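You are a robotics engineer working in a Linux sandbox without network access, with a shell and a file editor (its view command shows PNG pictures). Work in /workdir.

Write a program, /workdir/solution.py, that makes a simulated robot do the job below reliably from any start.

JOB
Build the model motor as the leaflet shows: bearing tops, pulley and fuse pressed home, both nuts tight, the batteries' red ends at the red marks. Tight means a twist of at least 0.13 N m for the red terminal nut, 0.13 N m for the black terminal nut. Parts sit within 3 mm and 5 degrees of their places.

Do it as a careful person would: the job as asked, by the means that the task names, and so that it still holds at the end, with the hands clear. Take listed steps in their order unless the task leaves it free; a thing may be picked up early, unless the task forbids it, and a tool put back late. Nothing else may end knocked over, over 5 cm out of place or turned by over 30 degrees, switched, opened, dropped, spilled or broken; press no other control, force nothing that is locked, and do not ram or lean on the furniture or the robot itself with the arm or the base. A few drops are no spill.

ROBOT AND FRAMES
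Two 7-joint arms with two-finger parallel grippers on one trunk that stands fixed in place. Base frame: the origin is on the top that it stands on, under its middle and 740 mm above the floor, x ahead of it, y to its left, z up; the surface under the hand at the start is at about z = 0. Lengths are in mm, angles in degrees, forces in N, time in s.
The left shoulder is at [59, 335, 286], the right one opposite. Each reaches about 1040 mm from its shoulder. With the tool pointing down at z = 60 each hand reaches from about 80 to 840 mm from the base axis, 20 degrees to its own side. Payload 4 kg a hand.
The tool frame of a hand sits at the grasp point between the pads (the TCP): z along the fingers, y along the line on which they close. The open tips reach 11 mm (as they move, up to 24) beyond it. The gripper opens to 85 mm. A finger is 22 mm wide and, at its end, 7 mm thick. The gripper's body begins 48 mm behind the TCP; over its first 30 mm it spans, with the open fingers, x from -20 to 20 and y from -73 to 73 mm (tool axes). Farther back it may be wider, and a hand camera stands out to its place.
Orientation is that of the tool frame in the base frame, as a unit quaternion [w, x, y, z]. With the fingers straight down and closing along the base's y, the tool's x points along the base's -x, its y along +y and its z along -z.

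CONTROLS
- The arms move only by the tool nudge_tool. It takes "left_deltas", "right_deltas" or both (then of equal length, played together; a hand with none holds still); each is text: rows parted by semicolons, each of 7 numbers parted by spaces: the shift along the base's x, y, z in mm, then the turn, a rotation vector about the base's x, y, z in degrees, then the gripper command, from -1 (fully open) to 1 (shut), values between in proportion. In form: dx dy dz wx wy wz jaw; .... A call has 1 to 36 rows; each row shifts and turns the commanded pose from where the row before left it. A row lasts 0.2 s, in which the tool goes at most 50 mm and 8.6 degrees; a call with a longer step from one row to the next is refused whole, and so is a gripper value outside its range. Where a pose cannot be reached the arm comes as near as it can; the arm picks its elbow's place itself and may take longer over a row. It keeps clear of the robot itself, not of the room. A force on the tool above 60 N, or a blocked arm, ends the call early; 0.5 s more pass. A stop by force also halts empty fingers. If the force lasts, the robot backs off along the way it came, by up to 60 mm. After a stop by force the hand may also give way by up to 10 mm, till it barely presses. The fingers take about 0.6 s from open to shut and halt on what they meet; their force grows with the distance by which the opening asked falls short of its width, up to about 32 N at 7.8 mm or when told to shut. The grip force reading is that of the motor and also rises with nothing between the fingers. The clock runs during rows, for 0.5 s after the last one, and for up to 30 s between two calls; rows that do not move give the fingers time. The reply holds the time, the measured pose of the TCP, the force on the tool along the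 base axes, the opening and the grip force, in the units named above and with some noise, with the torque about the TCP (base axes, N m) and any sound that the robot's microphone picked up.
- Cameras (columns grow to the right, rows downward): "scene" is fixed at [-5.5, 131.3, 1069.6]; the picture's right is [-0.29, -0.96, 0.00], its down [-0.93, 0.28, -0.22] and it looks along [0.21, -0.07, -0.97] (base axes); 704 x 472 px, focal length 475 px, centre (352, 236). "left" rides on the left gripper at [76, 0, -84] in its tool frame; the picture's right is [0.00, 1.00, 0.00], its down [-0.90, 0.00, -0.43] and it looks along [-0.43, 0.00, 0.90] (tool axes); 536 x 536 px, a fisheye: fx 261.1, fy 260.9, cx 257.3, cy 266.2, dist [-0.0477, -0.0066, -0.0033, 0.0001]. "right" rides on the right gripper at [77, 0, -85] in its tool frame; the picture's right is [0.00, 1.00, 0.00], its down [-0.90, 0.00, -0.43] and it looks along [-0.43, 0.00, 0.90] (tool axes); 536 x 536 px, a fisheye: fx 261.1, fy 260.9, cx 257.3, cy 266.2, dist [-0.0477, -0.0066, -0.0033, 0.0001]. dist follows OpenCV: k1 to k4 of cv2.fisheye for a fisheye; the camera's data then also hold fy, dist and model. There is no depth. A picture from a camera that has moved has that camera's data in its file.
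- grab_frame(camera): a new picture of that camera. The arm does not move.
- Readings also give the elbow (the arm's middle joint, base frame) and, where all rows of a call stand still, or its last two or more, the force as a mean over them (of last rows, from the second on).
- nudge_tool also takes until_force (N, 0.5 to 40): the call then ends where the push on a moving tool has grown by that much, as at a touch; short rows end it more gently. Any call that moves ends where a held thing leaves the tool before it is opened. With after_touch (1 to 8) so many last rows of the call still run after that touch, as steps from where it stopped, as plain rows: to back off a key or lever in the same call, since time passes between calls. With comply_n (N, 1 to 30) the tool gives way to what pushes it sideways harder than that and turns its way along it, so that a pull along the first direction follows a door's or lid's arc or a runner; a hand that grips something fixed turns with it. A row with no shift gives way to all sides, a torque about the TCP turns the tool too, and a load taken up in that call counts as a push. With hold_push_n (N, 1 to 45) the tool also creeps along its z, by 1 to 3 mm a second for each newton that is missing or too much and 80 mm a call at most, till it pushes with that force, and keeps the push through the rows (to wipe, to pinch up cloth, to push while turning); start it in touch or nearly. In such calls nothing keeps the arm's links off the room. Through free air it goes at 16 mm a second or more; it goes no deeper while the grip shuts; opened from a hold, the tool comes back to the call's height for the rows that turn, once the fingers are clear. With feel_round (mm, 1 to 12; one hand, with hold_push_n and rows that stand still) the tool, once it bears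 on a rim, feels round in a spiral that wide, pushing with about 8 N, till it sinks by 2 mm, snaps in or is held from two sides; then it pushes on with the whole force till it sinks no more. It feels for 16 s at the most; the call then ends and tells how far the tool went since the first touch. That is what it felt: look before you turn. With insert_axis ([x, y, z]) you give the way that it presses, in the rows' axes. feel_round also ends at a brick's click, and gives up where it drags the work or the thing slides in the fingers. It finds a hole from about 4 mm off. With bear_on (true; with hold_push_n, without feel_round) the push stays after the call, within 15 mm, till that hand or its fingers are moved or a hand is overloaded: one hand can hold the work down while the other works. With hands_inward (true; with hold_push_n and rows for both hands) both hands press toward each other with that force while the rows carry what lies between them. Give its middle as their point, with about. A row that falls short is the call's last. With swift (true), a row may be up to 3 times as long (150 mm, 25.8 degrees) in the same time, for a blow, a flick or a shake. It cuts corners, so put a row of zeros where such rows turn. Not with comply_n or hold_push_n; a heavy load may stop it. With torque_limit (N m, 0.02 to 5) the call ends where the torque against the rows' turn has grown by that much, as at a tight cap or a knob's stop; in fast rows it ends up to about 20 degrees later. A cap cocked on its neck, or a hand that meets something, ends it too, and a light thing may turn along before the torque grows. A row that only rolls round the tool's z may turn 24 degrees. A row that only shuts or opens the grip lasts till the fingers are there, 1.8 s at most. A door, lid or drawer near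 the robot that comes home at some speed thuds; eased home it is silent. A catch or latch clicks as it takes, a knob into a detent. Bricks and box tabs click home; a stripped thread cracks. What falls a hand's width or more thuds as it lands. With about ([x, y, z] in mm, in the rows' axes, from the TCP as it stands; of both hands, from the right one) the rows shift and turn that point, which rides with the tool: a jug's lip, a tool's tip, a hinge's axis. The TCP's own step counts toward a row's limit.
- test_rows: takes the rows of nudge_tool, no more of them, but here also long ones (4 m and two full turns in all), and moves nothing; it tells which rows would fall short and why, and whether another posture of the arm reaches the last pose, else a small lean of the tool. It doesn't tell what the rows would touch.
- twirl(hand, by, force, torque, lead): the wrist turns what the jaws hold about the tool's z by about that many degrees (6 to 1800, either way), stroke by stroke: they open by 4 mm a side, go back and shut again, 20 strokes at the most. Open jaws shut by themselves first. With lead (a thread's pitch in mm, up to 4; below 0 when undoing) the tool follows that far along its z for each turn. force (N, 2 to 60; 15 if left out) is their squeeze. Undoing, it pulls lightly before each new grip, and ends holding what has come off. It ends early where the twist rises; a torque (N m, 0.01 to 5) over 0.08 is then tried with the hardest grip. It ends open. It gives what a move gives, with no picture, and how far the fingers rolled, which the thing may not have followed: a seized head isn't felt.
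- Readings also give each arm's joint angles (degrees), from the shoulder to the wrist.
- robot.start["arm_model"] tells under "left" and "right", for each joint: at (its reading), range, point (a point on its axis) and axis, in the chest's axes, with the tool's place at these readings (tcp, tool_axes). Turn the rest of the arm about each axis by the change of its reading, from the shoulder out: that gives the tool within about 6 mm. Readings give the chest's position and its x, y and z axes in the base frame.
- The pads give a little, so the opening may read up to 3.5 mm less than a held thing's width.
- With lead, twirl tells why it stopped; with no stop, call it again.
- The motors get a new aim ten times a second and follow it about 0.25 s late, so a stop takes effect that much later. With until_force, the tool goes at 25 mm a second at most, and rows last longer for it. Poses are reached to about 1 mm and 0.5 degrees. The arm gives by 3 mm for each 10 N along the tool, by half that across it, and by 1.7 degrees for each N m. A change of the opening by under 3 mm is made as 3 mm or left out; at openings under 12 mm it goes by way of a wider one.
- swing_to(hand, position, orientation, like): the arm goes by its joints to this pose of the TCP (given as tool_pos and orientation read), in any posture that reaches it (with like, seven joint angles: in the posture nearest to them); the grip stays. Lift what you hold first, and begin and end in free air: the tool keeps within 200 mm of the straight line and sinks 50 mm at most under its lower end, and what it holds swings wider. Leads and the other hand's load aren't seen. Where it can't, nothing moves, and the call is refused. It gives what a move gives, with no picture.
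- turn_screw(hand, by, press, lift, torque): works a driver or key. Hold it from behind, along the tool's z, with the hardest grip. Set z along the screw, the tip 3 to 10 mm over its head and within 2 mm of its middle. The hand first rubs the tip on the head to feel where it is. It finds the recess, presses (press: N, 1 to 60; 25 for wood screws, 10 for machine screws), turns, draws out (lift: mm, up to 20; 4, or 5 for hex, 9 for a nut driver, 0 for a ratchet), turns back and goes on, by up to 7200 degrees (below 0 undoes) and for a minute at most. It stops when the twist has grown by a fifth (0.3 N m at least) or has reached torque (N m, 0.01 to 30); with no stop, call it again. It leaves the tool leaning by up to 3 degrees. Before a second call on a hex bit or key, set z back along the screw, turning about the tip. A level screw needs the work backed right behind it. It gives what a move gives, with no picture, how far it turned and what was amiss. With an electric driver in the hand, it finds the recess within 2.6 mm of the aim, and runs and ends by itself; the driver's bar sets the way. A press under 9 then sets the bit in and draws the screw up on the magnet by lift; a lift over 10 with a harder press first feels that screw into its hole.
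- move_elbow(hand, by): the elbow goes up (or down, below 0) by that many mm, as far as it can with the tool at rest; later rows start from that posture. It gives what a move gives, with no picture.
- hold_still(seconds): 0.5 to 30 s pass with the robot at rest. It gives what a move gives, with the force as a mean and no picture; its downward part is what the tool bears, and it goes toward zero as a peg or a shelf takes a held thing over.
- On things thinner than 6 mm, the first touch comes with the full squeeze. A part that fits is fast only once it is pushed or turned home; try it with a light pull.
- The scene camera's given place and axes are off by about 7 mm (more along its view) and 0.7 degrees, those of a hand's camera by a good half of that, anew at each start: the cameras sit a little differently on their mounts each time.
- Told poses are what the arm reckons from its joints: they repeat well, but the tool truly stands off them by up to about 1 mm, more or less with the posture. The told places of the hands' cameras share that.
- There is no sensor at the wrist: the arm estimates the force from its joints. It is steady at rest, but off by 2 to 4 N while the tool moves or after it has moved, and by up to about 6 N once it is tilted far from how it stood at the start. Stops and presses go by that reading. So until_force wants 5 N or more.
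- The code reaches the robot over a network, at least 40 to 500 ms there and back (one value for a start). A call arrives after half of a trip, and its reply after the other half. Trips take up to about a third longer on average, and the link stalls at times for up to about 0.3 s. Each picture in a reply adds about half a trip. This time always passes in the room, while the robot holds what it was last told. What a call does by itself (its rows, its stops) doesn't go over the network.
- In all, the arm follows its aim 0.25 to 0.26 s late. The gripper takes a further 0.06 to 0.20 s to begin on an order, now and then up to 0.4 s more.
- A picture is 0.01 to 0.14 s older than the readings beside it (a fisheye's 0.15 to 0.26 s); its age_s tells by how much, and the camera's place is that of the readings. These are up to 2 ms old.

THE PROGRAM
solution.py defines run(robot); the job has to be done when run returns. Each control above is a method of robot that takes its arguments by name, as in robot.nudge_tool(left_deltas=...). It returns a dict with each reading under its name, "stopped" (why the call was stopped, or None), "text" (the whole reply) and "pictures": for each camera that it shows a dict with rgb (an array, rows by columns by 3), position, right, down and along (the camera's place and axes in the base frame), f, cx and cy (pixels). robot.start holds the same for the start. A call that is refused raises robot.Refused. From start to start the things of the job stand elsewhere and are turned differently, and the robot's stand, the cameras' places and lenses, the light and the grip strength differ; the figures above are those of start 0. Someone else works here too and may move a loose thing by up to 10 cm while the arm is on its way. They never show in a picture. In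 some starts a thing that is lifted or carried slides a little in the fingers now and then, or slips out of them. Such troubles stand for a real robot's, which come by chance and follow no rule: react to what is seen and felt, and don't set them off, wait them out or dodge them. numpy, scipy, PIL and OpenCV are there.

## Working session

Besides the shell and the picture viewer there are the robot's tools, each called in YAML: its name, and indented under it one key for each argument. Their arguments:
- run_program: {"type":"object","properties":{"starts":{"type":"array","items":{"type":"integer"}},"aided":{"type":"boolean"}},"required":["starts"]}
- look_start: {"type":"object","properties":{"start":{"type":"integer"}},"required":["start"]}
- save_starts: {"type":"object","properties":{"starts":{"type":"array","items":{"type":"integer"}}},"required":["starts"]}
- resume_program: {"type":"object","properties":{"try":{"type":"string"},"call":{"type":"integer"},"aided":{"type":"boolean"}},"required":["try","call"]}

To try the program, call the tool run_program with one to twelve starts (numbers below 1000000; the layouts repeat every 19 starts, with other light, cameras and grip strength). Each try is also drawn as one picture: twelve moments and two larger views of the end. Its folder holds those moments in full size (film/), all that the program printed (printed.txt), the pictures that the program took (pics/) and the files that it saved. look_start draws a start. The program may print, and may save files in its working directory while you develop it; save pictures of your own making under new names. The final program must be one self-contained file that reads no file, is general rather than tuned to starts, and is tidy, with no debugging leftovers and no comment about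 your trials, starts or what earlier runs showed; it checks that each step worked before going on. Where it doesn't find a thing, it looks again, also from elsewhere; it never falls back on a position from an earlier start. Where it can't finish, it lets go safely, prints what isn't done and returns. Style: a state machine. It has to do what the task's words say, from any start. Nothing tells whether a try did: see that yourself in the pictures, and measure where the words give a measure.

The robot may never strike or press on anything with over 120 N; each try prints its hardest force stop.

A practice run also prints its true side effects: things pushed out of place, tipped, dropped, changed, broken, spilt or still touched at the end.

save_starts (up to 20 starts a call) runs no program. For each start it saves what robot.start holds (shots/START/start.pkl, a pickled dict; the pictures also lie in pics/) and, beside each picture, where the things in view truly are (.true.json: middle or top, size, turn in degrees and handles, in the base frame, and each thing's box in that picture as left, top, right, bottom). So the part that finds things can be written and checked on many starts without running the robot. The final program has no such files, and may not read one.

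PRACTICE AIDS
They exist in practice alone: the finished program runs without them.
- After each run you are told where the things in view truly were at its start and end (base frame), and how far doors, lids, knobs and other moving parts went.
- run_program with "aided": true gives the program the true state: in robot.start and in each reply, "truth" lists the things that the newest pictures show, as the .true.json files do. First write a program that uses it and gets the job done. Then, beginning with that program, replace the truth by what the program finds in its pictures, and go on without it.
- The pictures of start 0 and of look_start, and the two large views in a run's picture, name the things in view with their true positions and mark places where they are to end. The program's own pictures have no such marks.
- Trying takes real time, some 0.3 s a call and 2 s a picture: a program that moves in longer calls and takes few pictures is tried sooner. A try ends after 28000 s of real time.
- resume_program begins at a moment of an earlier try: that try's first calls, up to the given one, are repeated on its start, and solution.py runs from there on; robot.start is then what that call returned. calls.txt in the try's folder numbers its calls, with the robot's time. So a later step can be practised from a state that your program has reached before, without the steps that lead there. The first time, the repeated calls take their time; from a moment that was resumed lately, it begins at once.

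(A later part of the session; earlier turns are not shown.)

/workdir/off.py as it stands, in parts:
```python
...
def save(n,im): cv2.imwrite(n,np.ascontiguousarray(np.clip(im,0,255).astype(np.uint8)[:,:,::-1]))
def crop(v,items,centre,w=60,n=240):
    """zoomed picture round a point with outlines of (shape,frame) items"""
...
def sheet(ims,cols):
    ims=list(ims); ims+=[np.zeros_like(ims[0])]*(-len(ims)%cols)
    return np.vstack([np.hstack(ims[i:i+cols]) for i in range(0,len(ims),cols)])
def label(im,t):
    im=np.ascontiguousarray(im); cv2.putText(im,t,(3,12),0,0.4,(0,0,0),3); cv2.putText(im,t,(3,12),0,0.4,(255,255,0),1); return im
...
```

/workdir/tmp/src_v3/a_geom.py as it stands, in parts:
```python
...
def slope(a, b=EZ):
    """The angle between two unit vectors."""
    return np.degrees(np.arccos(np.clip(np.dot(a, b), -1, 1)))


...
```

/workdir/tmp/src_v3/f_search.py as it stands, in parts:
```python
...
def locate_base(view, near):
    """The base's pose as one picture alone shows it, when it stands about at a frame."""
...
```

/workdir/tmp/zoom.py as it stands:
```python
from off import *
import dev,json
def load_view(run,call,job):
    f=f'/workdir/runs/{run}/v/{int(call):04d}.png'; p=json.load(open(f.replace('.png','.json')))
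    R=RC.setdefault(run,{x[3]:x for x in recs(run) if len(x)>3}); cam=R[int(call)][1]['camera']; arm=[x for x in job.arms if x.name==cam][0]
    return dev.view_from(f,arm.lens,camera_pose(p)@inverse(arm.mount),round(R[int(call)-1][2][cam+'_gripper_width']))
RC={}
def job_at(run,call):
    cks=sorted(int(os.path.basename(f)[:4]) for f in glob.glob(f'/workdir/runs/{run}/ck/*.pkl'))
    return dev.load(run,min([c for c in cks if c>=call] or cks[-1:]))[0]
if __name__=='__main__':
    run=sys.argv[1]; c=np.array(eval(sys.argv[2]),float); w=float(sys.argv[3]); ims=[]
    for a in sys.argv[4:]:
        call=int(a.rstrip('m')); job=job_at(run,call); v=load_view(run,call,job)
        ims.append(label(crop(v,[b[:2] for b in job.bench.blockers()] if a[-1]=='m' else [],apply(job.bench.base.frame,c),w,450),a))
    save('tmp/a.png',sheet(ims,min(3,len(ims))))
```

run_program:
  starts: [130,131,132,133,134,135,136,148]
  aided: true

```text
start 130: the program ran to its end; ended at 2013 s after 902 calls; force stops 0; side effects: none; picture: runs/046_start130/film.png
truly, at the start (base frame, mm): motor base middle [288.0, -87.0, 34.0], turned -157.0 degrees; steel yoke middle [433.0, 128.0, 28.0], turned -90.0 degrees; red magnet middle [417.0, 68.0, 15.0], turned -154.0 degrees; blue magnet middle [474.0, 235.0, 20.0], turned 149.0 degrees; bearing post middle [436.0, 280.0, 31.0], turned 120.0 degrees; bearing post middle [371.0, -325.0, 31.0], turned -148.0 degrees; wound armature middle [443.0, -332.0, 29.0], turned -98.0 degrees; brush holder middle [283.0, -260.0, 29.0], turned -90.0 degrees; brush holder middle [284.0, -315.0, 29.0], turned -90.0 degrees; fat green battery middle [101.0, 191.0, 13.0], turned -107.0 degrees; fat green battery middle [170.0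, 83.0, 13.0], turned 72.0 degrees; bearing top middle [358.0, 158.0, 11.0], turned -31.0 degrees; bearing top middle [337.0, -339.0, 11.0], turned -2.0 degrees; orange pulley middle [389.0, -408.0, 12.0], turned 44.0 degrees; red terminal nut middle [340.0, -409.0, 12.0], turned -137.0 degrees; black terminal nut middle [236.0, -368.0, 12.0], turned 117.0 degrees
truly, at the end (base frame, mm): motor base middle [288.0, -87.0, 34.0], turned -157.0 degrees; steel yoke middle [320.0, -102.0, 37.0], turned 23.0 degrees; red magnet middle [331.0, -127.0, 58.0], turned 22.0 degrees; blue magnet middle [310.0, -76.0, 58.0], turned -156.0 degrees; bearing post middle [355.0, -87.0, 41.0], turned -157.0 degrees; bearing post middle [241.0, -135.0, 41.0], turned -157.0 degrees; wound armature middle [292.0, -114.0, 58.0], turned -159.0 degrees; brush holder middle [279.0, -148.0, 38.0], turned -158.0 degrees; brush holder middle [258.0, -99.0, 38.0], turned 23.0 degrees; fat green battery middle [273.0, -38.0, 27.0], turned -157.0 degrees; fat green battery middle [331.0, -13.0, 27.0], turned -157.0 degrees; bearing top middle [355.0, -87.0, 68.0], turned -157.0 degrees; bearing top middle [241.0, -135.0, 68.0], turned -157.0 degrees; orange pulley middle [226.0, -142.0, 58.0], turned -67.0 degrees; red terminal nut middle [283.0, -157.0, 69.0], turned -40.0 degrees; black terminal nut middle [255.0, -91.0, 69.0], turned 77.0 degrees
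fuse: the fingers did not close on the part
The motor is built.

start 131: the program ran to its end; ended at 2484 s after 1139 calls; force stops 0; side effects: none; picture: runs/046_start131/film.png
truly, at the start (base frame, mm): motor base middle [218.0, 10.0, 34.0], turned 4.0 degrees; steel yoke middle [383.0, 178.0, 28.0], turned -90.0 degrees; red magnet middle [400.0, 221.0, 20.0], turned -7.0 degrees; blue magnet middle [281.0, 309.0, 20.0], turned 92.0 degrees; bearing post middle [242.0, 331.0, 31.0], turned 100.0 degrees; bearing post middle [313.0, -105.0, 16.0], turned 25.0 degrees; wound armature middle [393.0, -282.0, 29.0], turned -98.0 degrees; brush holder middle [253.0, -364.0, 29.0], turned -107.0 degrees; brush holder middle [234.0, -265.0, 29.0], turned -90.0 degrees; fat green battery middle [191.0, 175.0, 18.0], turned -74.0 degrees; fat green battery middle [72.0, 189.0, 13.0], turned -57.0 degrees; bearing top middle [254.0, 174.0, 11.0], turned 39.0 degrees; bearing top middle [334.0, -272.0, 11.0], turned -159.0 degrees; orange pulley middle [311.0, -367.0, 12.0], turned -95.0 degrees; red terminal nut middle [286.0, -325.0, 12.0], turned 89.0 degrees; black terminal nut middle [197.0, -299.0, 12.0], turned -23.0 degrees
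truly, at the end (base frame, mm): motor base middle [219.0, 12.0, 34.0], turned 5.0 degrees; steel yoke middle [192.0, 36.0, 37.0], turned -175.0 degrees; red magnet middle [190.0, 64.0, 58.0], turned -175.0 degrees; blue magnet middle [195.0, 8.0, 58.0], turned -175.0 degrees; bearing post middle [155.0, 33.0, 41.0], turned -175.0 degrees; bearing post middle [278.0, 43.0, 41.0], turned -175.0 degrees; wound armature middle [224.0, 39.0, 58.0], turned 0.0 degrees; brush holder middle [250.0, 14.0, 38.0], turned -175.0 degrees; brush holder middle [246.0, 67.0, 38.0], turned 4.0 degrees; fat green battery middle [156.0, -45.0, 27.0], turned 5.0 degrees; fat green battery middle [219.0, -42.0, 27.0], turned 4.0 degrees; bearing top middle [155.0, 33.0, 68.0], turned -176.0 degrees; bearing top middle [278.0, 43.0, 68.0], turned 4.0 degrees; orange pulley middle [296.0, 45.0, 58.0], turned -85.0 degrees; red terminal nut middle [246.0, 76.0, 69.0], turned -15.0 degrees; black terminal nut middle [252.0, 5.0, 69.0], turned -121.0 degrees
black side brush holder: the right arm was stopped (right hand): the held thing left the tool; the commanded pose is now the measured one
fuse: the part would not go in
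fuse: the left arm was stopped in row 4 (left hand): the held thing left the tool; the commanded pose is now the measured one
The motor is built.

start 132: the program ran to its end; ended at 2260 s after 980 calls; force stops 0; side effects: none; picture: runs/046_start132/film.png
truly, at the start (base frame, mm): motor base middle [266.0, 45.0, 34.0], turned 155.0 degrees; steel yoke middle [435.0, 242.0, 28.0], turned 66.0 degrees; red magnet middle [395.0, 381.0, 20.0], turned 43.0 degrees; blue magnet middle [313.0, 355.0, 20.0], turned -31.0 degrees; bearing post middle [467.0, 345.0, 31.0], turned 95.0 degrees; bearing post middle [392.0, -152.0, 31.0], turned -45.0 degrees; wound armature middle [443.0, -232.0, 29.0], turned -90.0 degrees; brush holder middle [283.0, -160.0, 29.0], turned -90.0 degrees; brush holder middle [295.0, -295.0, 29.0], turned 110.0 degrees; fat green battery middle [123.0, 226.0, 13.0], turned 29.0 degrees; fat green battery middle [257.0, 283.0, 18.0], turned -17.0 degrees; bearing top middle [347.0, 273.0, 11.0], turned -90.0 degrees; bearing top middle [347.0, -212.0, 11.0], turned -90.0 degrees; orange pulley middle [375.0, -285.0, 12.0], turned -90.0 degrees; red terminal nut middle [294.0, -379.0, 9.0], turned -24.0 degrees; black terminal nut middle [58.0, -244.0, 7.0], turned -150.0 degrees
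truly, at the end (base frame, mm): motor base middle [264.0, 46.0, 34.0], turned 154.0 degrees; steel yoke middle [274.0, 13.0, 37.0], turned 154.0 degrees; red magnet middle [261.0, -12.0, 58.0], turned 154.0 degrees; blue magnet middle [286.0, 38.0, 58.0], turned -26.0 degrees; bearing post middle [197.0, 50.0, 41.0], turned -26.0 degrees; bearing post middle [308.0, -4.0, 41.0], turned -26.0 degrees; wound armature middle [246.0, 26.0, 58.0], turned 156.0 degrees; brush holder middle [212.0, 13.0, 38.0], turned 154.0 degrees; brush holder middle [235.0, 61.0, 38.0], turned -26.0 degrees; fat green battery middle [292.0, 91.0, 27.0], turned 155.0 degrees; fat green battery middle [346.0, 65.0, 27.0], turned 154.0 degrees; bearing top middle [197.0, 50.0, 68.0], turned -26.0 degrees; bearing top middle [308.0, -4.0, 68.0], turned -26.0 degrees; orange pulley middle [181.0, 58.0, 58.0], turned -116.0 degrees; red terminal nut middle [208.0, 4.0, 69.0], turned 92.0 degrees; black terminal nut middle [239.0, 69.0, 69.0], turned 94.0 degrees
pulley: the right arm was stopped (right hand): the held thing left the tool; the commanded pose is now the measured one
The motor is built.

start 133: the program ran to its end; ended at 2723 s after 1045 calls; force stops 0; side effects: none; picture: runs/046_start133/film.png
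truly, at the start (base frame, mm): motor base middle [277.0, 32.0, 34.0], turned -24.0 degrees; steel yoke middle [440.0, 236.0, 28.0], turned 170.0 degrees; red magnet middle [365.0, 331.0, 20.0], turned -158.0 degrees; blue magnet middle [319.0, 303.0, 20.0], turned -94.0 degrees; bearing post middle [404.0, 378.0, 31.0], turned 50.0 degrees; bearing post middle [384.0, -174.0, 31.0], turned 109.0 degrees; wound armature middle [443.0, -232.0, 29.0], turned -98.0 degrees; brush holder middle [283.0, -160.0, 29.0], turned -90.0 degrees; brush holder middle [388.0, -380.0, 9.0], turned -9.0 degrees; fat green battery middle [127.0, 194.0, 13.0], turned -99.0 degrees; fat green battery middle [264.0, 236.0, 18.0], turned -92.0 degrees; bearing top middle [359.0, 275.0, 11.0], turned 49.0 degrees; bearing top middle [372.0, -219.0, 11.0], turned -152.0 degrees; orange pulley middle [375.0, -285.0, 12.0], turned -90.0 degrees; red terminal nut middle [313.0, -364.0, 9.0], turned 10.0 degrees; black terminal nut middle [186.0, -280.0, 9.0], turned -27.0 degrees
truly, at the end (base frame, mm): motor base middle [276.0, 33.0, 34.0], turned -24.0 degrees; steel yoke middle [265.0, 66.0, 37.0], turned -24.0 degrees; red magnet middle [277.0, 92.0, 58.0], turned -24.0 degrees; blue magnet middle [254.0, 41.0, 58.0], turned -24.0 degrees; bearing post middle [343.0, 31.0, 41.0], turned 156.0 degrees; bearing post middle [230.0, 82.0, 41.0], turned 156.0 degrees; wound armature middle [293.0, 53.0, 58.0], turned -28.0 degrees; brush holder middle [327.0, 67.0, 38.0], turned -24.0 degrees; brush holder middle [304.0, 19.0, 38.0], turned 156.0 degrees; fat green battery middle [249.0, -11.0, 27.0], turned -25.0 degrees; fat green battery middle [192.0, 14.0, 27.0], turned -24.0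 degrees; bearing top middle [343.0, 31.0, 68.0], turned 156.0 degrees; bearing top middle [230.0, 82.0, 68.0], turned 156.0 degrees; orange pulley middle [359.0, 23.0, 58.0], turned 65.0 degrees; red terminal nut middle [330.0, 76.0, 69.0], turned 148.0 degrees; black terminal nut middle [301.0, 10.0, 69.0], turned -134.0 degrees
The motor is built.

start 134: the program ran to its end; ended at 1284 s after 927 calls; force stops 0; side effects: none; picture: runs/046_start134/film.png
truly, at the start (base frame, mm): motor base middle [270.0, 41.0, 34.0], turned 167.0 degrees; steel yoke middle [434.0, 219.0, 28.0], turned -90.0 degrees; red magnet middle [305.0, 206.0, 20.0], turned -69.0 degrees; blue magnet middle [389.0, 372.0, 20.0], turned -5.0 degrees; bearing post middle [478.0, 273.0, 31.0], turned 84.0 degrees; bearing post middle [392.0, -223.0, 31.0], turned -109.0 degrees; wound armature middle [443.0, -232.0, 29.0], turned -97.0 degrees; brush holder middle [283.0, -160.0, 29.0], turned -90.0 degrees; brush holder middle [290.0, -329.0, 29.0], turned -18.0 degrees; fat green battery middle [83.0, 217.0, 13.0], turned 107.0 degrees; fat green battery middle [148.0, 254.0, 13.0], turned -8.0 degrees; bearing top middle [339.0, 263.0, 11.0], turned 150.0 degrees; bearing top middle [394.0, -169.0, 11.0], turned -85.0 degrees; orange pulley middle [389.0, -318.0, 12.0], turned 75.0 degrees; red terminal nut middle [310.0, -275.0, 12.0], turned -90.0 degrees; black terminal nut middle [239.0, -246.0, 12.0], turned 160.0 degrees
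truly, at the end (base frame, mm): motor base middle [270.0, 41.0, 34.0], turned 167.0 degrees; steel yoke middle [434.0, 219.0, 28.0], turned -90.0 degrees; red magnet middle [305.0, 206.0, 20.0], turned -69.0 degrees; blue magnet middle [389.0, 372.0, 20.0], turned -5.0 degrees; bearing post middle [478.0, 273.0, 31.0], turned 84.0 degrees; bearing post middle [392.0, -223.0, 31.0], turned -109.0 degrees; wound armature middle [443.0, -232.0, 29.0], turned -97.0 degrees; brush holder middle [283.0, -160.0, 29.0], turned -90.0 degrees; brush holder middle [290.0, -329.0, 29.0], turned -18.0 degrees; fat green battery middle [83.0, 217.0, 13.0], turned 107.0 degrees; fat green battery middle [148.0, 254.0, 13.0], turned -8.0 degrees; bearing top middle [339.0, 263.0, 11.0], turned 150.0 degrees; bearing top middle [394.0, -169.0, 11.0], turned -85.0 degrees; orange pulley middle [389.0, -318.0, 12.0], turned 75.0 degrees; red terminal nut middle [310.0, -275.0, 12.0], turned -90.0 degrees; black terminal nut middle [239.0, -246.0, 12.0], turned 160.0 degrees
looking: the left camera could not be calibrated on the base
looking: the left camera could not be calibrated on the base
looking: the left camera could not be calibrated on the base
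looking: the left camera could not be calibrated on the base
looking: the left camera could not be calibrated on the base
looking: the left camera could not be calibrated on the base
looking: the left camera could not be calibrated on the base
looking: the left camera could not be calibrated on the base
looking: the left camera could not be calibrated on the base
looking: the left camera could not be calibrated on the base
Not done: yoke, red magnet, blue magnet, rear post, front post, armature, rear bearing top, front bearing top, pulley, red side brush holder, black side brush holder, red nut, black nut, fuse, rear battery, front battery

start 135: the program ran to its end; ended at 2660 s after 1291 calls; force stops 0; side effects: none; picture: runs/046_start135/film.png
truly, at the start (base frame, mm): motor base middle [209.0, 58.0, 34.0], turned -13.0 degrees; steel yoke middle [383.0, 278.0, 28.0], turned -90.0 degrees; red magnet middle [446.0, 462.0, 15.0], turned 175.0 degrees; blue magnet middle [270.0, 270.0, 20.0], turned 62.0 degrees; bearing post middle [357.0, 431.0, 31.0], turned 90.0 degrees; bearing post middle [329.0, -141.0, 31.0], turned 89.0 degrees; wound armature middle [393.0, -182.0, 29.0], turned -97.0 degrees; brush holder middle [233.0, -110.0, 29.0], turned -90.0 degrees; brush holder middle [233.0, -165.0, 29.0], turned -90.0 degrees; fat green battery middle [225.0, 375.0, 18.0], turned -90.0 degrees; fat green battery middle [68.0, 239.0, 13.0], turned 158.0 degrees; bearing top middle [301.0, 353.0, 11.0], turned -48.0 degrees; bearing top middle [281.0, -190.0, 11.0], turned 79.0 degrees; orange pulley middle [307.0, -252.0, 12.0], turned 21.0 degrees; red terminal nut middle [257.0, -301.0, 7.0], turned 93.0 degrees; black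 terminal nut middle [45.0, -228.0, 7.0], turned -8.0 degrees
truly, at the end (base frame, mm): motor base middle [209.0, 58.0, 34.0], turned -13.0 degrees; steel yoke middle [192.0, 89.0, 37.0], turned 167.0 degrees; red magnet middle [198.0, 116.0, 58.0], turned -12.0 degrees; blue magnet middle [185.0, 62.0, 58.0], turned -13.0 degrees; bearing post middle [305.0, 62.0, 23.0], turned 167.0 degrees; bearing post middle [85.0, 113.0, 12.0], turned 166.0 degrees; wound armature middle [220.0, 82.0, 36.0], turned 77.0 degrees; brush holder middle [233.0, -110.0, 29.0], turned -90.0 degrees; brush holder middle [233.0, -165.0, 29.0], turned -90.0 degrees; fat green battery middle [225.0, 375.0, 18.0], turned -90.0 degrees; fat green battery middle [68.0, 239.0, 13.0], turned 158.0 degrees; bearing top middle [255.0, 90.0, 21.0], turned 94.0 degrees; bearing top middle [155.0, 106.0, 39.0], turned 167.0 degrees; orange pulley middle [391.0, -57.0, 12.0], turned -35.0 degrees; red terminal nut middle [257.0, -301.0, 7.0], turned 93.0 degrees; black terminal nut middle [45.0, -228.0, 7.0], turned -8.0 degrees
front bearing top: the part is not where it was
pulley: the part is not in its seat
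pulley: the part is not in its seat
rear bearing top: the fingertips met nothing
rear bearing top: the part is not in its seat
rear bearing top: the part has not been found
rear bearing top: the part is not where it was
rear bearing top: the part is not where it was
rear bearing top: the part has not been found
rear bearing top: the part is not where it was
rear bearing top: the part is not where it was
Not done: rear bearing top, front bearing top, pulley, red side brush holder, black side brush holder, red nut, black nut, fuse, rear battery, front battery

start 136: the program ran to its end; ended at 2471 s after 1085 calls; force stops 0; side effects: none; picture: runs/046_start136/film.png
truly, at the start (base frame, mm): motor base middle [336.0, -259.0, 34.0], turned -10.0 degrees; steel yoke middle [433.0, -72.0, 28.0], turned -90.0 degrees; red magnet middle [462.0, -14.0, 20.0], turned 11.0 degrees; blue magnet middle [471.0, 77.0, 20.0], turned -151.0 degrees; bearing post middle [292.0, -8.0, 31.0], turned -81.0 degrees; bearing post middle [385.0, -396.0, 26.0], turned -67.0 degrees; wound armature middle [443.0, -532.0, 29.0], turned -97.0 degrees; brush holder middle [283.0, -460.0, 29.0], turned -90.0 degrees; brush holder middle [283.0, -515.0, 29.0], turned -90.0 degrees; fat green battery middle [127.0, -105.0, 13.0], turned -71.0 degrees; fat green battery middle [275.0, -62.0, 18.0], turned -90.0 degrees; bearing top middle [314.0, -64.0, 11.0], turned 19.0 degrees; bearing top middle [374.0, -540.0, 11.0], turned -134.0 degrees; orange pulley middle [363.0, -617.0, 12.0], turned -23.0 degrees; red terminal nut middle [310.0, -575.0, 12.0], turned -90.0 degrees; black terminal nut middle [91.0, -570.0, 7.0], turned -168.0 degrees
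truly, at the end (base frame, mm): motor base middle [335.0, -265.0, 34.0], turned -12.0 degrees; steel yoke middle [316.0, -234.0, 37.0], turned 168.0 degrees; red magnet middle [322.0, -207.0, 58.0], turned -12.0 degrees; blue magnet middle [311.0, -262.0, 58.0], turned -12.0 degrees; bearing post middle [279.0, -227.0, 41.0], turned 168.0 degrees; bearing post middle [400.0, -252.0, 41.0], turned -12.0 degrees; wound armature middle [347.0, -241.0, 58.0], turned -100.0 degrees; brush holder middle [366.0, -272.0, 38.0], turned 167.0 degrees; brush holder middle [376.0, -221.0, 38.0], turned -13.0 degrees; fat green battery middle [127.0, -105.0, 13.0], turned -71.0 degrees; fat green battery middle [275.0, -62.0, 18.0], turned -90.0 degrees; bearing top middle [279.0, -227.0, 68.0], turned -12.0 degrees; bearing top middle [400.0, -252.0, 68.0], turned 168.0 degrees; orange pulley middle [418.0, -256.0, 58.0], turned -102.0 degrees; red terminal nut middle [379.0, -211.0, 69.0], turned -120.0 degrees; black terminal nut middle [364.0, -282.0, 69.0], turned -96.0 degrees
pulley: the fingers did not close on the part
pulley: the fingers did not close on the part
pulley: the part is not where it was
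pulley: the fingers did not close on the part
fuse: the fingers did not close on the part
fuse: the part is not in its seat
front bearing top: the left arm fell 20 mm short
front bearing top: the left arm fell 19 mm short
front bearing top: the left arm fell 18 mm short
front bearing top: the left arm fell 18 mm short
front bearing top: the left arm fell 19 mm short
front bearing top: the left arm fell 18 mm short
front bearing top: the left arm fell 19 mm short
front bearing top: the left arm fell 19 mm short
front bearing top: the left arm fell 19 mm short
front bearing top: the left arm fell 18 mm short
Not done: front bearing top, pulley, fuse, rear battery, front battery

start 148: the program ran to its end; ended at 3860 s after 1853 calls; force stops 0; side effects: none; picture: runs/046_start148/film.png
truly, at the start (base frame, mm): motor base middle [280.0, 38.0, 34.0], turned -96.0 degrees; steel yoke middle [383.0, 228.0, 28.0], turned -90.0 degrees; red magnet middle [376.0, 279.0, 20.0], turned -119.0 degrees; blue magnet middle [340.0, 305.0, 20.0], turned -88.0 degrees; bearing post middle [297.0, 220.0, 32.0], turned -90.0 degrees; bearing post middle [349.0, -208.0, 31.0], turned -161.0 degrees; wound armature middle [393.0, -232.0, 29.0], turned -98.0 degrees; brush holder middle [233.0, -160.0, 29.0], turned -90.0 degrees; brush holder middle [282.0, -272.0, 29.0], turned -3.0 degrees; fat green battery middle [186.0, 334.0, 18.0], turned -104.0 degrees; fat green battery middle [111.0, 237.0, 13.0], turned -71.0 degrees; bearing top middle [273.0, 260.0, 11.0], turned -31.0 degrees; bearing top middle [296.0, -231.0, 11.0], turned -105.0 degrees; orange pulley middle [325.0, -285.0, 12.0], turned -90.0 degrees; red terminal nut middle [284.0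, -282.0, 12.0], turned -95.0 degrees; black terminal nut middle [236.0, -282.0, 12.0], turned 37.0 degrees
truly, at the end (base frame, mm): motor base middle [280.0, 37.0, 34.0], turned -96.0 degrees; steel yoke middle [309.0, 59.0, 37.0], turned 84.0 degrees; red magnet middle [337.0, 56.0, 58.0], turned 84.0 degrees; blue magnet middle [281.0, 62.0, 58.0], turned -96.0 degrees; bearing post middle [308.0, 69.0, 27.0], turned -98.0 degrees; bearing post middle [287.0, -182.0, 18.0], turned -90.0 degrees; wound armature middle [291.0, -21.0, 33.0], turned 154.0 degrees; brush holder middle [224.0, -159.0, 14.0], turned -93.0 degrees; brush holder middle [282.0, -272.0, 29.0], turned -3.0 degrees; fat green battery middle [186.0, 334.0, 18.0], turned -104.0 degrees; fat green battery middle [111.0, 237.0, 13.0], turned -71.0 degrees; bearing top middle [323.0, 122.0, 20.0], turned -124.0 degrees; bearing top middle [314.0, 111.0, 27.0], turned 84.0 degrees; orange pulley middle [325.0, -285.0, 12.0], turned -90.0 degrees; red terminal nut middle [284.0, -282.0, 12.0], turned -95.0 degrees; black terminal nut middle [236.0, -282.0, 12.0], turned 37.0 degrees
rear post: the fingers did not close on the part
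rear bearing top: the part is not in its seat
front bearing top: the part would not go in
rear bearing top: the part is not in its seat
rear bearing top: the part would not go in
rear bearing top: the part is not in its seat
rear bearing top: the part has not been found
rear bearing top: the part is not where it was
rear bearing top: the part is not where it was
rear bearing top: the part has not been found
Not done: rear bearing top, front bearing top, pulley, red side brush holder, black side brush holder, red nut, black nut, fuse, rear battery, front battery
```

```bash
cd /workdir; ./lg 046_start134 0 200 "xxx" | head -40; ls runs/046_start134/v | head -60 | tr '\n' ' '
```

```text
0 == survey None
21 find_base [(0.78, ([267., 39., 12.])), (0.77, ([267., 38., 13.])), (0.17, ([ 592., -112., -3.]))]
52 find_base [(0.75, ([269., 37., 12.]))]
57 find_base [(0.34, ([263., 42., 6.]))]
62 find_base [(0.32, ([263., 42., 6.]))]
67 find_base [(0.33, ([263., 42., 6.]))]
72 find_base [(0.33, ([263., 42., 6.]))]
77 find_base [(0.33, ([263., 42., 5.]))]
82 find_base [(0.33, ([263., 42., 5.]))]
87 find_base [(0.33, ([263., 42., 5.]))]
92 find_base [(0.33, ([263., 42., 5.]))]
92 TROUBLE the left camera could not be calibrated on the base
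92 == recover None
93 == survey None
113 find_base [(0.77, ([271., 35., 11.])), (0.21, ([585., -15., 1.]))]
146 find_base [(0.33, ([263., 41., 6.]))]
151 find_base [(0.34, ([263., 42., 5.]))]
156 find_base [(0.33, ([264., 40., 8.]))]
161 find_base [(0.32, ([263., 41., 6.]))]
166 find_base [(0.34, ([263., 42., 5.]))]
171 find_base [(0.34, ([263., 42., 5.]))]
176 find_base [(0.34, ([263., 42., 5.]))]
181 find_base [(0.35, ([263., 42., 5.]))]
186 find_base [(0.33, ([263., 42., 5.]))]
186 TROUBLE the left camera could not be calibrated on the base
186 == recover None
187 == survey None
0004.json 0004.png 0007.json 0007.png 0010.json 0010.png 0013.json 0013.png 0016.json 0016.png 0021.json 0021.png 0025.json 0025.png 0030.json 0030.png 0036.json 0036.png 0041.json 0041.png 0046.json 0046.png 0052.json 0052.png 0057.json 0057.png 0062.json 0062.png 0067.json 0067.png 0072.json 0072.png 0077.json 0077.png 0082.json 0082.png 0087.json 0087.png 0092.json 0092.png 0096.json 0096.png 0099.json 0099.png 0102.json 0102.png 0105.json 0105.png 0108.json 0108.png 0113.json 0113.png 0118.json 0118.png 0123.json 0123.png 0130.json 0130.png 0135.json 0135.png 
```

View /workdir/runs/046_start134/film.png

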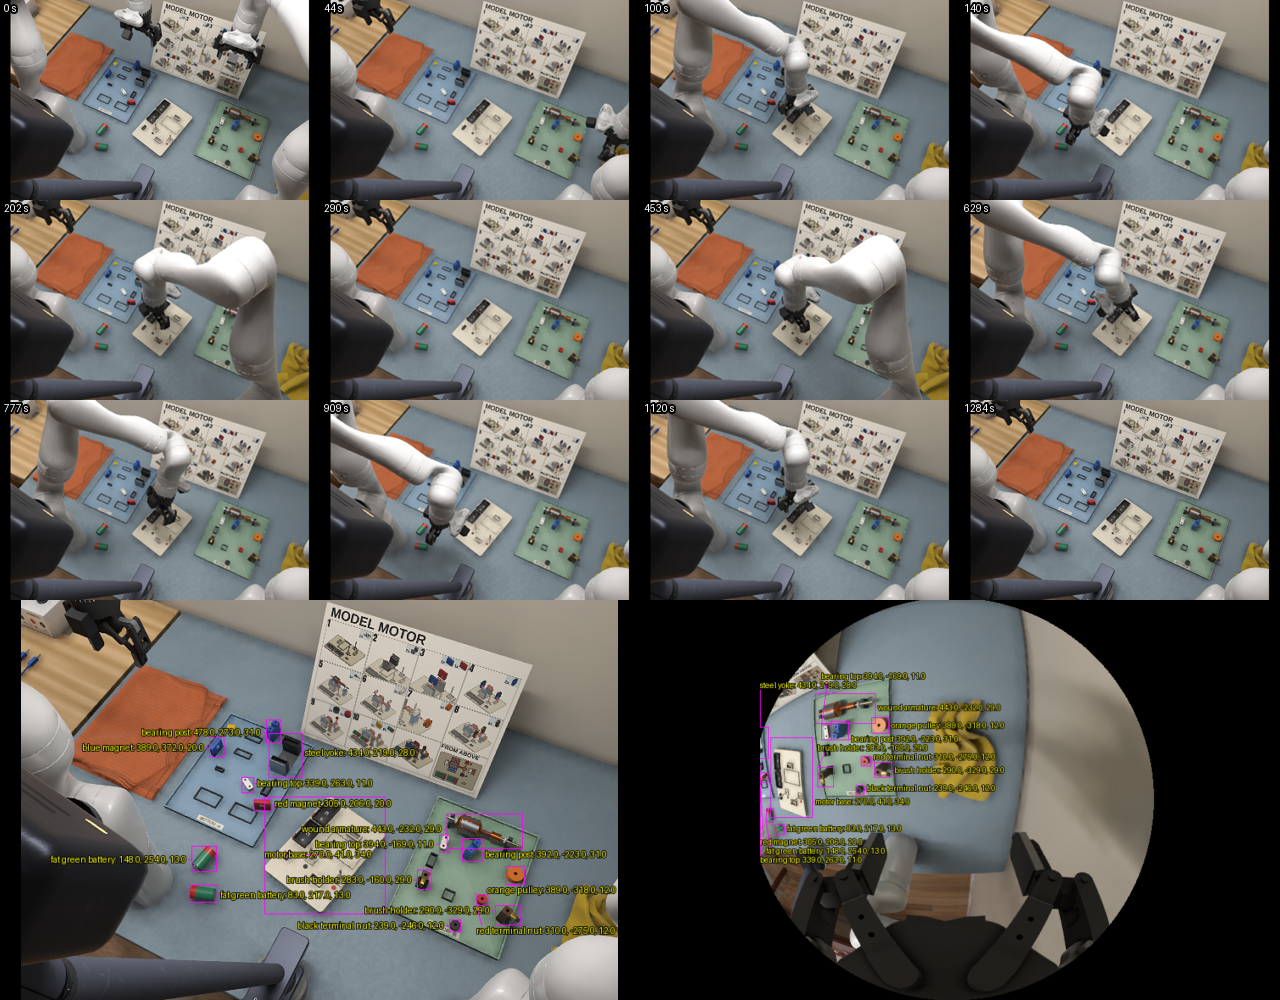

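```bash
cd /workdir && cat off.py; cat src/d_view.py
```

```text
"""offline helpers"""
import sys,glob,pickle,time,os; sys.path.insert(0,'/workdir')
from core import *
import core
from dev import records
from truth import things,KEY
RUNS=[os.path.basename(d) for d in sorted(glob.glob('/workdir/runs/009_*')+glob.glob('/workdir/runs/010_*'))]
KINDS={'yoke':YOKE,'red magnet':RED_MAGNET,'blue magnet':BLUE_MAGNET,'post':POST,'armature':ARMATURE,'holder':HOLDER,'battery':BATTERY,'top':TOP,'pulley':PULLEY,'red nut':RED_NUT,'black nut':BLACK_NUT}
def recs(run):
    f=open(f'/workdir/runs/{run}/rec.pkl','rb'); out=[]
    while True:
        try: out.append(pickle.load(f))
        except (EOFError,pickle.UnpicklingError): return out
def views(run,with_start=False):
    R=recs(run); st=R[0][2]; lens={n:Lens() for n in ('left','right','scene')}; out=[]; last=st
    mount={n:inverse(tool_pose(st,n))@camera_pose(st['pictures'][n]) for n in ('left','right')}
    for i,(name,k,r) in enumerate(R):
        if not isinstance(r,dict): continue
        if 'left_gripper_width' in r: last=r
        if name=='start' and not with_start: continue
        for cam,p in (r.get('pictures') or {}).items():
            if cam=='scene': v=View(p,lens[cam])
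            else: v=View(p,lens[cam],[(hand_shape(round(last[cam+'_gripper_width'])),camera_pose(p)@inverse(mount[cam]),1.0)])
            v.name=cam; v.call=i; out.append(v)
    return out
def true_frame(t):
    if t['name']=='motor base': return pose((*t['centre'][:2],0),turn(EZ,t['yaw']))
    k=KINDS[KEY[t['name']]]; R=turn(EZ,t['yaw'])
    return pose(np.array(t['centre'])-R@k.shape.middle,R)
def save(n,im): cv2.imwrite(n,np.ascontiguousarray(np.clip(im,0,255).astype(np.uint8)[:,:,::-1]))
def crop(v,items,centre,w=60,n=240):
    """zoomed picture round a point with outlines of (shape,frame) items"""
    c=v.project(np.array(centre,float)); half=w/2*v.focal[0]/np.linalg.norm(np.array(centre)-v.eye); s=n/2/half
    M=np.array([[s,0,n/2-s*c[0]],[0,s,n/2-s*c[1]]]); im=cv2.warpAffine(v.image,M,(n,n),flags=cv2.INTER_CUBIC).clip(0,255).astype(np.uint8)
    for j,(shape,frame) in enumerate(items):
        p=Contour(shape,frame,v).point
        if len(p):
            for q in (v.project(apply(frame,p))-c)*s+n/2: cv2.circle(im,(int(q[0]*16),int(q[1]*16)),10,[(255,0,255),(0,255,255),(255,255,0)][j%3],-1,cv2.LINE_AA,4)
    return im
def sheet(ims,cols):
    ims=list(ims); ims+=[np.zeros_like(ims[0])]*(-len(ims)%cols)
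    return np.vstack([np.hstack(ims[i:i+cols]) for i in range(0,len(ims),cols)])
def label(im,t):
    im=np.ascontiguousarray(im); cv2.putText(im,t,(3,12),0,0.4,(0,0,0),3); cv2.putText(im,t,(3,12),0,0.4,(255,255,0),1); return im
def cviews(run):
    HE=pickle.load(open('/workdir/tmp/he.pkl','rb')); V=[v for v in views(run,True) if v.name!='scene']
    for v in V: v.lens.correction=HE[run,v.name]
    return V,HE[run,'left','base']
R10=[r for r in RUNS if r.startswith('010')]
import json
def pviews(run,widths={}):
    """views from the runner's own pics, by picture number"""
    lens={n:Lens() for n in ('left','right')}; out={}
    st=pickle.load(open(sorted(glob.glob('/workdir/shots/*/start.pkl'))[0],'rb'))
    for f in glob.glob(f'/workdir/runs/{run}/pics/*.png'):
        n,cam=os.path.basename(f)[:-4].split('_')
        if cam=='scene': continue
        p=json.load(open(f[:-3]+'json')); p['rgb']=cv2.imread(f)[:,:,::-1]
        mount=inverse(tool_pose(st,cam))@camera_pose(st['pictures'][cam])
        v=View(p,lens[cam],[(hand_shape(widths.get(int(n),85)),camera_pose(p)@inverse(mount),1.0)]); v.name=cam; v.n=int(n); out[int(n)]=v
    return dict(sorted(out.items()))


# ---------------------------------------------------------------------------
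# Pictures, and fitting a shape's pose to the edges in them
# ---------------------------------------------------------------------------

SHINY = {"metal", "steel", "core", "brass", "hole"}

# Each material: boxes of hue (degrees), saturation and brightness (1 is the picture's median).
ANY = (-99, 399)
COPPER = (10, 35), (0.42, 2), (0.15, 9)
STEEL = [(ANY, (-1, 0.08), ANY), (ANY, (-1, 0.45), (-1, 0.6))]
COLOURS = {
    "red": [((-20, 14), (0.3, 2), (0.12, 9))],
    "sleeve": [((0, 22), (0.3, 2), (0.15, 9))],
    "copper": [COPPER],
    "orange": [((17, 43), (0.3, 2), (0.55, 9))],
    "brown": [((8, 50), (0.14, 0.6), (-1, 1.05))],
    "yellow": [((38, 72), (0.24, 2), (0.6, 9))],
    "brass": [((38, 72), (0.26, 2), (0.2, 9))],
    "green": [((135, 178), (0.3, 2), (0.1, 9))],
    "blue": [((211, 240), (0.4, 2), (0.1, 9))],
    "cream": [((15, 80), (0.04, 0.33), (0.7, 9)), (ANY, (-1, 0.12), (1.2, 9))],
    "white": [((-10, 90), (-1, 0.25), (0.4, 9)), (ANY, (-1, 0.07), (1.1, 9)), (ANY, (-1, 0.13), (1.4, 9))],
    "dark": [(ANY, (-1, 0.38), (-1, 0.45)), (ANY, (-1, 0.06), (-1, 0.85))],
    "table": [((190, 225), (0.06, 0.4), (0.3, 9))],
    "steel": STEEL,
    "core": STEEL + [COPPER],
}


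def sample(image, pixels):
    """Bilinear look-up of an image at an array of pixel positions."""
    flat = pixels.reshape(-1, 2).astype(np.float32)
    padded = np.resize(flat, (len(flat) // 256 + 1, 256, 2))
    values = cv2.remap(image, padded, None, cv2.INTER_LINEAR, borderMode=cv2.BORDER_REPLICATE)
    values = values.reshape(-1, *image.shape[2:])[:len(flat)]
    return values.reshape(*pixels.shape[:-1], *image.shape[2:])


def camera_pose(picture):
    directions = np.column_stack([picture["right"], picture["down"], picture["along"]])
    return pose(picture["position"], Rotation.from_matrix(directions).as_matrix())


class Lens:
    """How a camera really sits, as against what the robot tells."""

    def __init__(self):
        self.correction = np.eye(4)


class View:
    """One picture, with the camera's pose and the things that may block its sight."""

    def __init__(self, picture, lens, blockers=()):
        self.rgb = np.array(picture["rgb"], np.uint8)
        self.told, self.lens, self.blockers = camera_pose(picture), lens, blockers
        self.focal = np.array([picture["f"], picture.get("fy", picture["f"])], float)
        self.centre = np.array([picture["cx"], picture["cy"]], float)
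        self.fisheye = picture.get("model") == "fisheye"
        self.maps = {}
        self.bend = np.append(np.array(picture.get("dist", np.zeros(4)), float)[::-1], 1.0)

    @property
    @lru_cache(6)
    def image(self):
        return self.rgb.astype(np.float32)

    @property
    def camera(self):
        return self.told @ self.lens.correction

    @property
    def eye(self):
        return self.camera[:3, 3]

    @cached_property
    def tones(self):
        """Hue, saturation and relative brightness of each pixel; burnt-out pixels count as bright and grey."""
        height, width = self.rgb.shape[:2]
        grey = self.image[int(0.82 * height):int(0.93 * height), int(0.41 * width):int(0.56 * width)].mean((0, 1))
        balanced = (self.image + 3) * (grey[1] / grey) ** (0.6 * self.fisheye)
        hue, saturation, value = cv2.split(cv2.cvtColor(balanced, cv2.COLOR_RGB2HSV))
        usual = np.median(value[self.clear > 0.5])
        burnt = np.clip((self.image.min(2) - 225) / 20, 0, 1)
        brightness = np.maximum(value / usual, 1.4 * burnt)
        return np.array([(hue + 60) % 360 - 60, saturation * (1 - burnt), brightness], np.float16)

    @cached_property
    def clear(self):
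        """1 for the pixels that show the room, 0 for those that show the hand or nothing."""
        height, width = self.rgb.shape[:2]
        pixels = np.dstack(np.meshgrid(np.arange(2, width, 4), np.arange(2, height, 4))).astype(float)
        seen = self.sees(self.eye + 400 * self.rays(pixels.reshape(-1, 2))).reshape(pixels.shape[:2])
        return cv2.resize(cv2.erode(seen.astype(np.float32), np.ones((3, 3))), (width, height))

    def likeness(self, colour):
        """How much each pixel looks like a material, from 0 to 1; unseen pixels are undecided."""
        if colour not in self.maps:
            tones = self.tones.astype(np.float32)
            like = np.max([np.prod([np.clip(np.minimum(tone - low, high - tone) / softness + 0.5, 0, 1)
                                    for tone, (low, high), softness in zip(tones, box, (8, 0.08, 0.25))], 0)
                           for box in COLOURS[colour]], 0)
            self.maps[colour] = np.uint8(255 * (like * self.clear + 0.3 * (1 - self.clear)))
        return self.maps[colour] / np.float32(255)

    @property
    def roughness(self):
        """How sharply the picture changes at each pixel: small on the bare table and tray floors."""
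        level = np.log(cv2.GaussianBlur(self.image, None, 1.0) + 15)
        return np.hypot(*(cv2.Sobel(level, -1, d, 1 - d) / 8 for d in (0, 1))).max(2)

    def project(self, points):
        local = apply(inverse(self.camera), points)
        if not self.fisheye:
            return self.centre + self.focal * local[..., :2] / np.maximum(local[..., 2:], 1e-6)
        radius = np.maximum(np.hypot(local[..., :1], local[..., 1:2]), 1e-9)
        angle = np.minimum(np.arctan2(radius, local[..., 2:]), 1.5)
        return self.centre + self.focal * local[..., :2] * angle * np.polyval(self.bend, angle ** 2) / radius

    def rays(self, pixels):
        flat = (np.asarray(pixels, float) - self.centre) / self.focal
        if not self.fisheye:
            return unit(np.concatenate([flat, np.ones_like(flat[..., :1])], -1)) @ self.camera[:3, :3].T
        bent = np.maximum(np.linalg.norm(flat, axis=-1, keepdims=True), 1e-9)
        angle = bent
        for _ in range(6):
            angle = np.minimum(bent / np.polyval(self.bend, angle ** 2), 1.5)
        return np.concatenate([flat * np.sin(angle) / bent, np.cos(angle)], -1) @ self.camera[:3, :3].T

    def at_height(self, pixels, z):
        rays = self.rays(pixels)
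        return self.eye + rays * ((z - self.eye[2]) / np.minimum(rays[..., 2:], -1e-3))

    def in_picture(self, pixels, border=8):
        size = np.array(self.rgb.shape[1::-1])
        inside = ((pixels > border) & (pixels < size - 1 - border)).all(-1)
        if self.fisheye:
            inside &= np.linalg.norm(pixels - self.centre, axis=-1) < 0.49 * size[0] - border
        return inside

    def sees(self, points, others=()):
        """Which points are in the picture and not behind a blocker or one of the others."""
        seen = self.in_picture(self.project(points))
        for shape, frame, margin in [*self.blockers, *others]:
            back = inverse(frame)
            eye, local = apply(back, self.eye), apply(back, points)
            aside = np.linalg.norm(np.cross(unit(local - eye), shape.middle - eye), axis=1)
            doubtful = seen & (aside < shape.radius + 2 * margin)
            if doubtful.any():
                seen[doubtful] = ~shape.hides(eye, local[doubtful], margin)
        return seen


def find_edges(image, pixels, normals, expected, reach):
    """Look along each normal for the nearest strong change in the expected direction of colour.

    Gives its offset in pixels and its strength."""
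    steps = np.arange(-reach - 1.5, reach + 1.6, 0.5)
    along = np.column_stack([-normals[:, 1], normals[:, 0]])
    line = pixels[:, None] + steps[:, None] * normals[:, None]
    profile = sum(sample(image, line + k * along[:, None]) for k in (-1, 0, 1)) / 3
    profile = (profile * expected[:, None]).sum(2)
    rise = np.maximum(profile[:, 4:] + profile[:, 3:-1] - profile[:, 1:-3] - profile[:, :-4], 0) / 3
    before, here, after = rise[:, :-2], rise[:, 1:-1], rise[:, 2:]
    offsets = steps[3:-3]
    merit = np.where((here >= before) & (here > after), np.sqrt(here), 0) / (1 + (offsets / reach) ** 2)
    rows, best = np.arange(len(pixels)), merit.argmax(1)
    before, here, after = before[rows, best], here[rows, best], after[rows, best]
    fine = 0.25 * (before - after) / np.minimum(before - 2 * here + after, -1e-6)
    return offsets[best] + np.clip(fine, -0.5, 0.5), np.where(merit[rows, best] > 0, here, 0)


def shade(normals, frame):
    """Rough brightness of faces that are lit from above."""
    return 0.58 + 0.42 * np.maximum(normals @ frame[2, :3], -0.3)


class Contour:
    """The edges and faces of a shape that one view should show at about a given pose."""

    def __init__(self, shape, frame, view, others=()):
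        eye = apply(inverse(frame), view.eye)
        point, tangent, across = shape.outline(eye)
        keep = view.sees(apply(frame, point + 0.6 * across), others)
        self.view, self.point, self.tangent, self.across = view, point[keep], tangent[keep], across[keep]
        self.sides = [shape.cast(eye, self.point + s * self.across) for s in (-0.3, 0.3)]
        skin, normal, _ = shape.skin
        facing = (unit(eye - skin) * normal).sum(1) > 0.2
        facing[facing] = ~shape.hides(eye, (skin + 0.1 * normal)[facing])
        facing[facing] = view.sees(apply(frame, skin[facing]), others)
        self.skin, self.skin_normal, self.skin_colour = (v[facing] for v in shape.skin)

    def place(self, frame):
        """Points in space, their pixels, the normals in the picture, and the pixels that each
        point moves along its normal for a shift along x, y and z."""
        points = apply(frame, self.point)
        pixels = self.view.project(points)
        rates = (self.view.project(points[:, None] + 0.1 * np.eye(3)) - pixels[:, None]) / 0.1
        along, across = (np.einsum("nk,nkp->np", v @ frame[:3, :3].T, rates) for v in (self.tangent, self.across))
        normals = unit(np.column_stack([-along[:, 1], along[:, 0]]))
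        normals *= np.where((normals * across).sum(1) < 0, -1.0, 1.0)[:, None]
        return points, pixels, normals, np.einsum("nkp,np->nk", rates, normals)

    def contrast(self, frame, pixels, normals, reach):
        """The change of colour to be expected across each edge.

        Matt faces take the colour that the picture shows for their material, shaded by their
        slope; holes are darker; background and shiny faces are read from beside the edge."""
        image = self.view.image
        seen = sample(image, self.view.project(apply(frame, self.skin))) / shade(self.skin_normal, frame)[:, None]
        materials = {name: np.median(seen[self.skin_colour == name], axis=0)
                     for name in set(self.skin_colour) - SHINY}
        tones = []
        for sign, (colour, normal) in zip((-1, 1), self.sides):
            tone = sample(image, pixels + sign * (1 + reach) * normals)
            for name, material in materials.items():
                tone[colour == name] = material * shade(normal[colour == name], frame)[:, None]
            tones.append(tone)
        for (colour, _), tone, other in zip(self.sides, tones, tones[::-1]):
            tone[colour == "hole"] = 0.45 * other[colour == "hole"]
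        return tones[1] - tones[0]

    def measure(self, frame, pivot, reach):
        """For each edge sample: how it moves with the pose, with a spread of bright into dark and
        with a swelling of the shape; then its offset, its weight, and how plain it should be."""
        points, pixels, normals, rates = self.place(frame)
        contrast = self.contrast(frame, pixels, normals, reach)
        offsets, strength = find_edges(self.view.image, pixels, normals, unit(contrast), reach)
        expected = np.clip(np.linalg.norm(contrast, axis=1) / 30 - 0.3, 0, 1)
        jacobian = np.column_stack([rates, np.cross(points - pivot, rates),
                                    np.tanh(2 * unit(contrast).sum(1)), self.sides[1][0] == ""])
        weights = expected * np.clip(strength / 15 - 0.15, 0, 1)
        return jacobian, offsets, weights, np.maximum(expected, 0.4 * jacobian[:, 7])


Fit = namedtuple("Fit", "frame support contours")


def fit(shape, frame, views, spread, reaches, others=(), prior=None, basis=np.eye(3)):
    """Move a shape onto the edges that the views show.

    spread holds three shifts and three turns, along and about the axes of basis, by which the
    pose may well differ from the prior; reaches are the search widths in pixels, round by round.
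    support tells what share of the expected edges was found."""
    prior = frame if prior is None else prior
    contours = [c for c in (Contour(shape, frame, v, others) for v in views) if len(c.point) > 5]
    if not contours:
        return Fit(frame, 0.0, contours)
    both = np.kron(np.eye(2), basis)
    stiffness = np.diag(np.full(8, 15.0))
    stiffness[:6, :6] = both @ np.diag(np.r_[spread[:3], np.radians(spread[3:])] ** -2.0) @ both.T
    for reach in reaches:
        pivot = apply(frame, shape.middle)
        jacobian, offsets, weights, expected = map(
            np.concatenate, zip(*(c.measure(frame, pivot, reach) for c in contours)))
        home = np.r_[apply(prior, shape.middle) - pivot, np.radians(rotvec(prior[:3, :3] @ frame[:3, :3].T)), 0, 0]
        step, misses = np.zeros(8), offsets
        for softness in (1.0, 0.6, 0.4, 0.3, 0.25, 0.25):
            weighted = jacobian.T * weights / (1 + (misses / (softness * reach)) ** 2)
            step = np.linalg.solve(weighted @ jacobian + stiffness, weighted @ offsets + stiffness @ home)
            misses = offsets - jacobian @ step
        frame = pose(pivot) @ twist(step[:6]) @ pose(-pivot) @ frame
    support = (np.minimum(2 * weights, expected) * np.exp(-misses ** 2)).sum() / (expected.sum() + 3)
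    return Fit(frame, float(support), contours)


def colouring(found, upward=-1.0):
    """How much each visible point of a fitted shape has its own colour, on faces turned at least so far upward."""
    likeness = []
    for contour in found.contours:
        lit = contour.skin_normal @ found.frame[2, :3] > upward
        pixels = contour.view.project(apply(found.frame, contour.skin))
        for name in set(contour.skin_colour[lit]) & set(COLOURS):
            likeness += list(sample(contour.view.likeness(name), pixels[lit & (contour.skin_colour == name)]))
    return likeness


def is_borne_out(found):
    """Whether a fit has enough of its edges, and its lit faces, if they show, have their own colours."""
    likeness = colouring(found, 0.5)
    trace('colour', len(likeness), likeness and round(float(np.mean(likeness)), 2), round(found.support, 2))
    return found.support > 0.4 and (len(likeness) < 50 or np.mean(likeness) > 0.25)
```

```bash
cd /workdir && cat > tmp/c134.py <<'EOF'
from zoom import *
run='046_start134'; job=job_at(run,92); b=job.bench
print(np.round(b.base.frame,2)); ims=[]
for call in (52,57,62):
    v=load_view(run,call,job)
    f=locate_base(v,b.base.frame); print(call,f.support,np.round(f.frame[:3,3],1),np.round(v.eye), slope(f.frame[:3,2]))
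    ims+= [label(crop(v,[],b.base.middle,300,460),str(call)),label(crop(v,[(BASE.shape,f.frame)],b.base.middle,300,460),str(call))]
save('tmp/a.png',sheet(ims[::2]+ims[1::2],3))
EOF
./py tmp/c134.py
```

```text
[[-9.8000e-01 -2.2000e-01  0.0000e+00  2.6873e+02]
 [ 2.2000e-01 -9.8000e-01  0.0000e+00  3.7160e+01]
 [ 0.0000e+00  0.0000e+00  1.0000e+00  0.0000e+00]
 [ 0.0000e+00  0.0000e+00  0.0000e+00  1.0000e+00]]
52 0.2655991535445706 [261.9  37.7   6.8] [250.   8. 195.] 4.614970781811741
57 0.2746860632932639 [262.9  37.8   7.5] [250.   4. 196.] 3.706835738201757
62 0.26930962875123776 [262.2  37.6   7.3] [250.   3. 195.] 4.242876835830216
```

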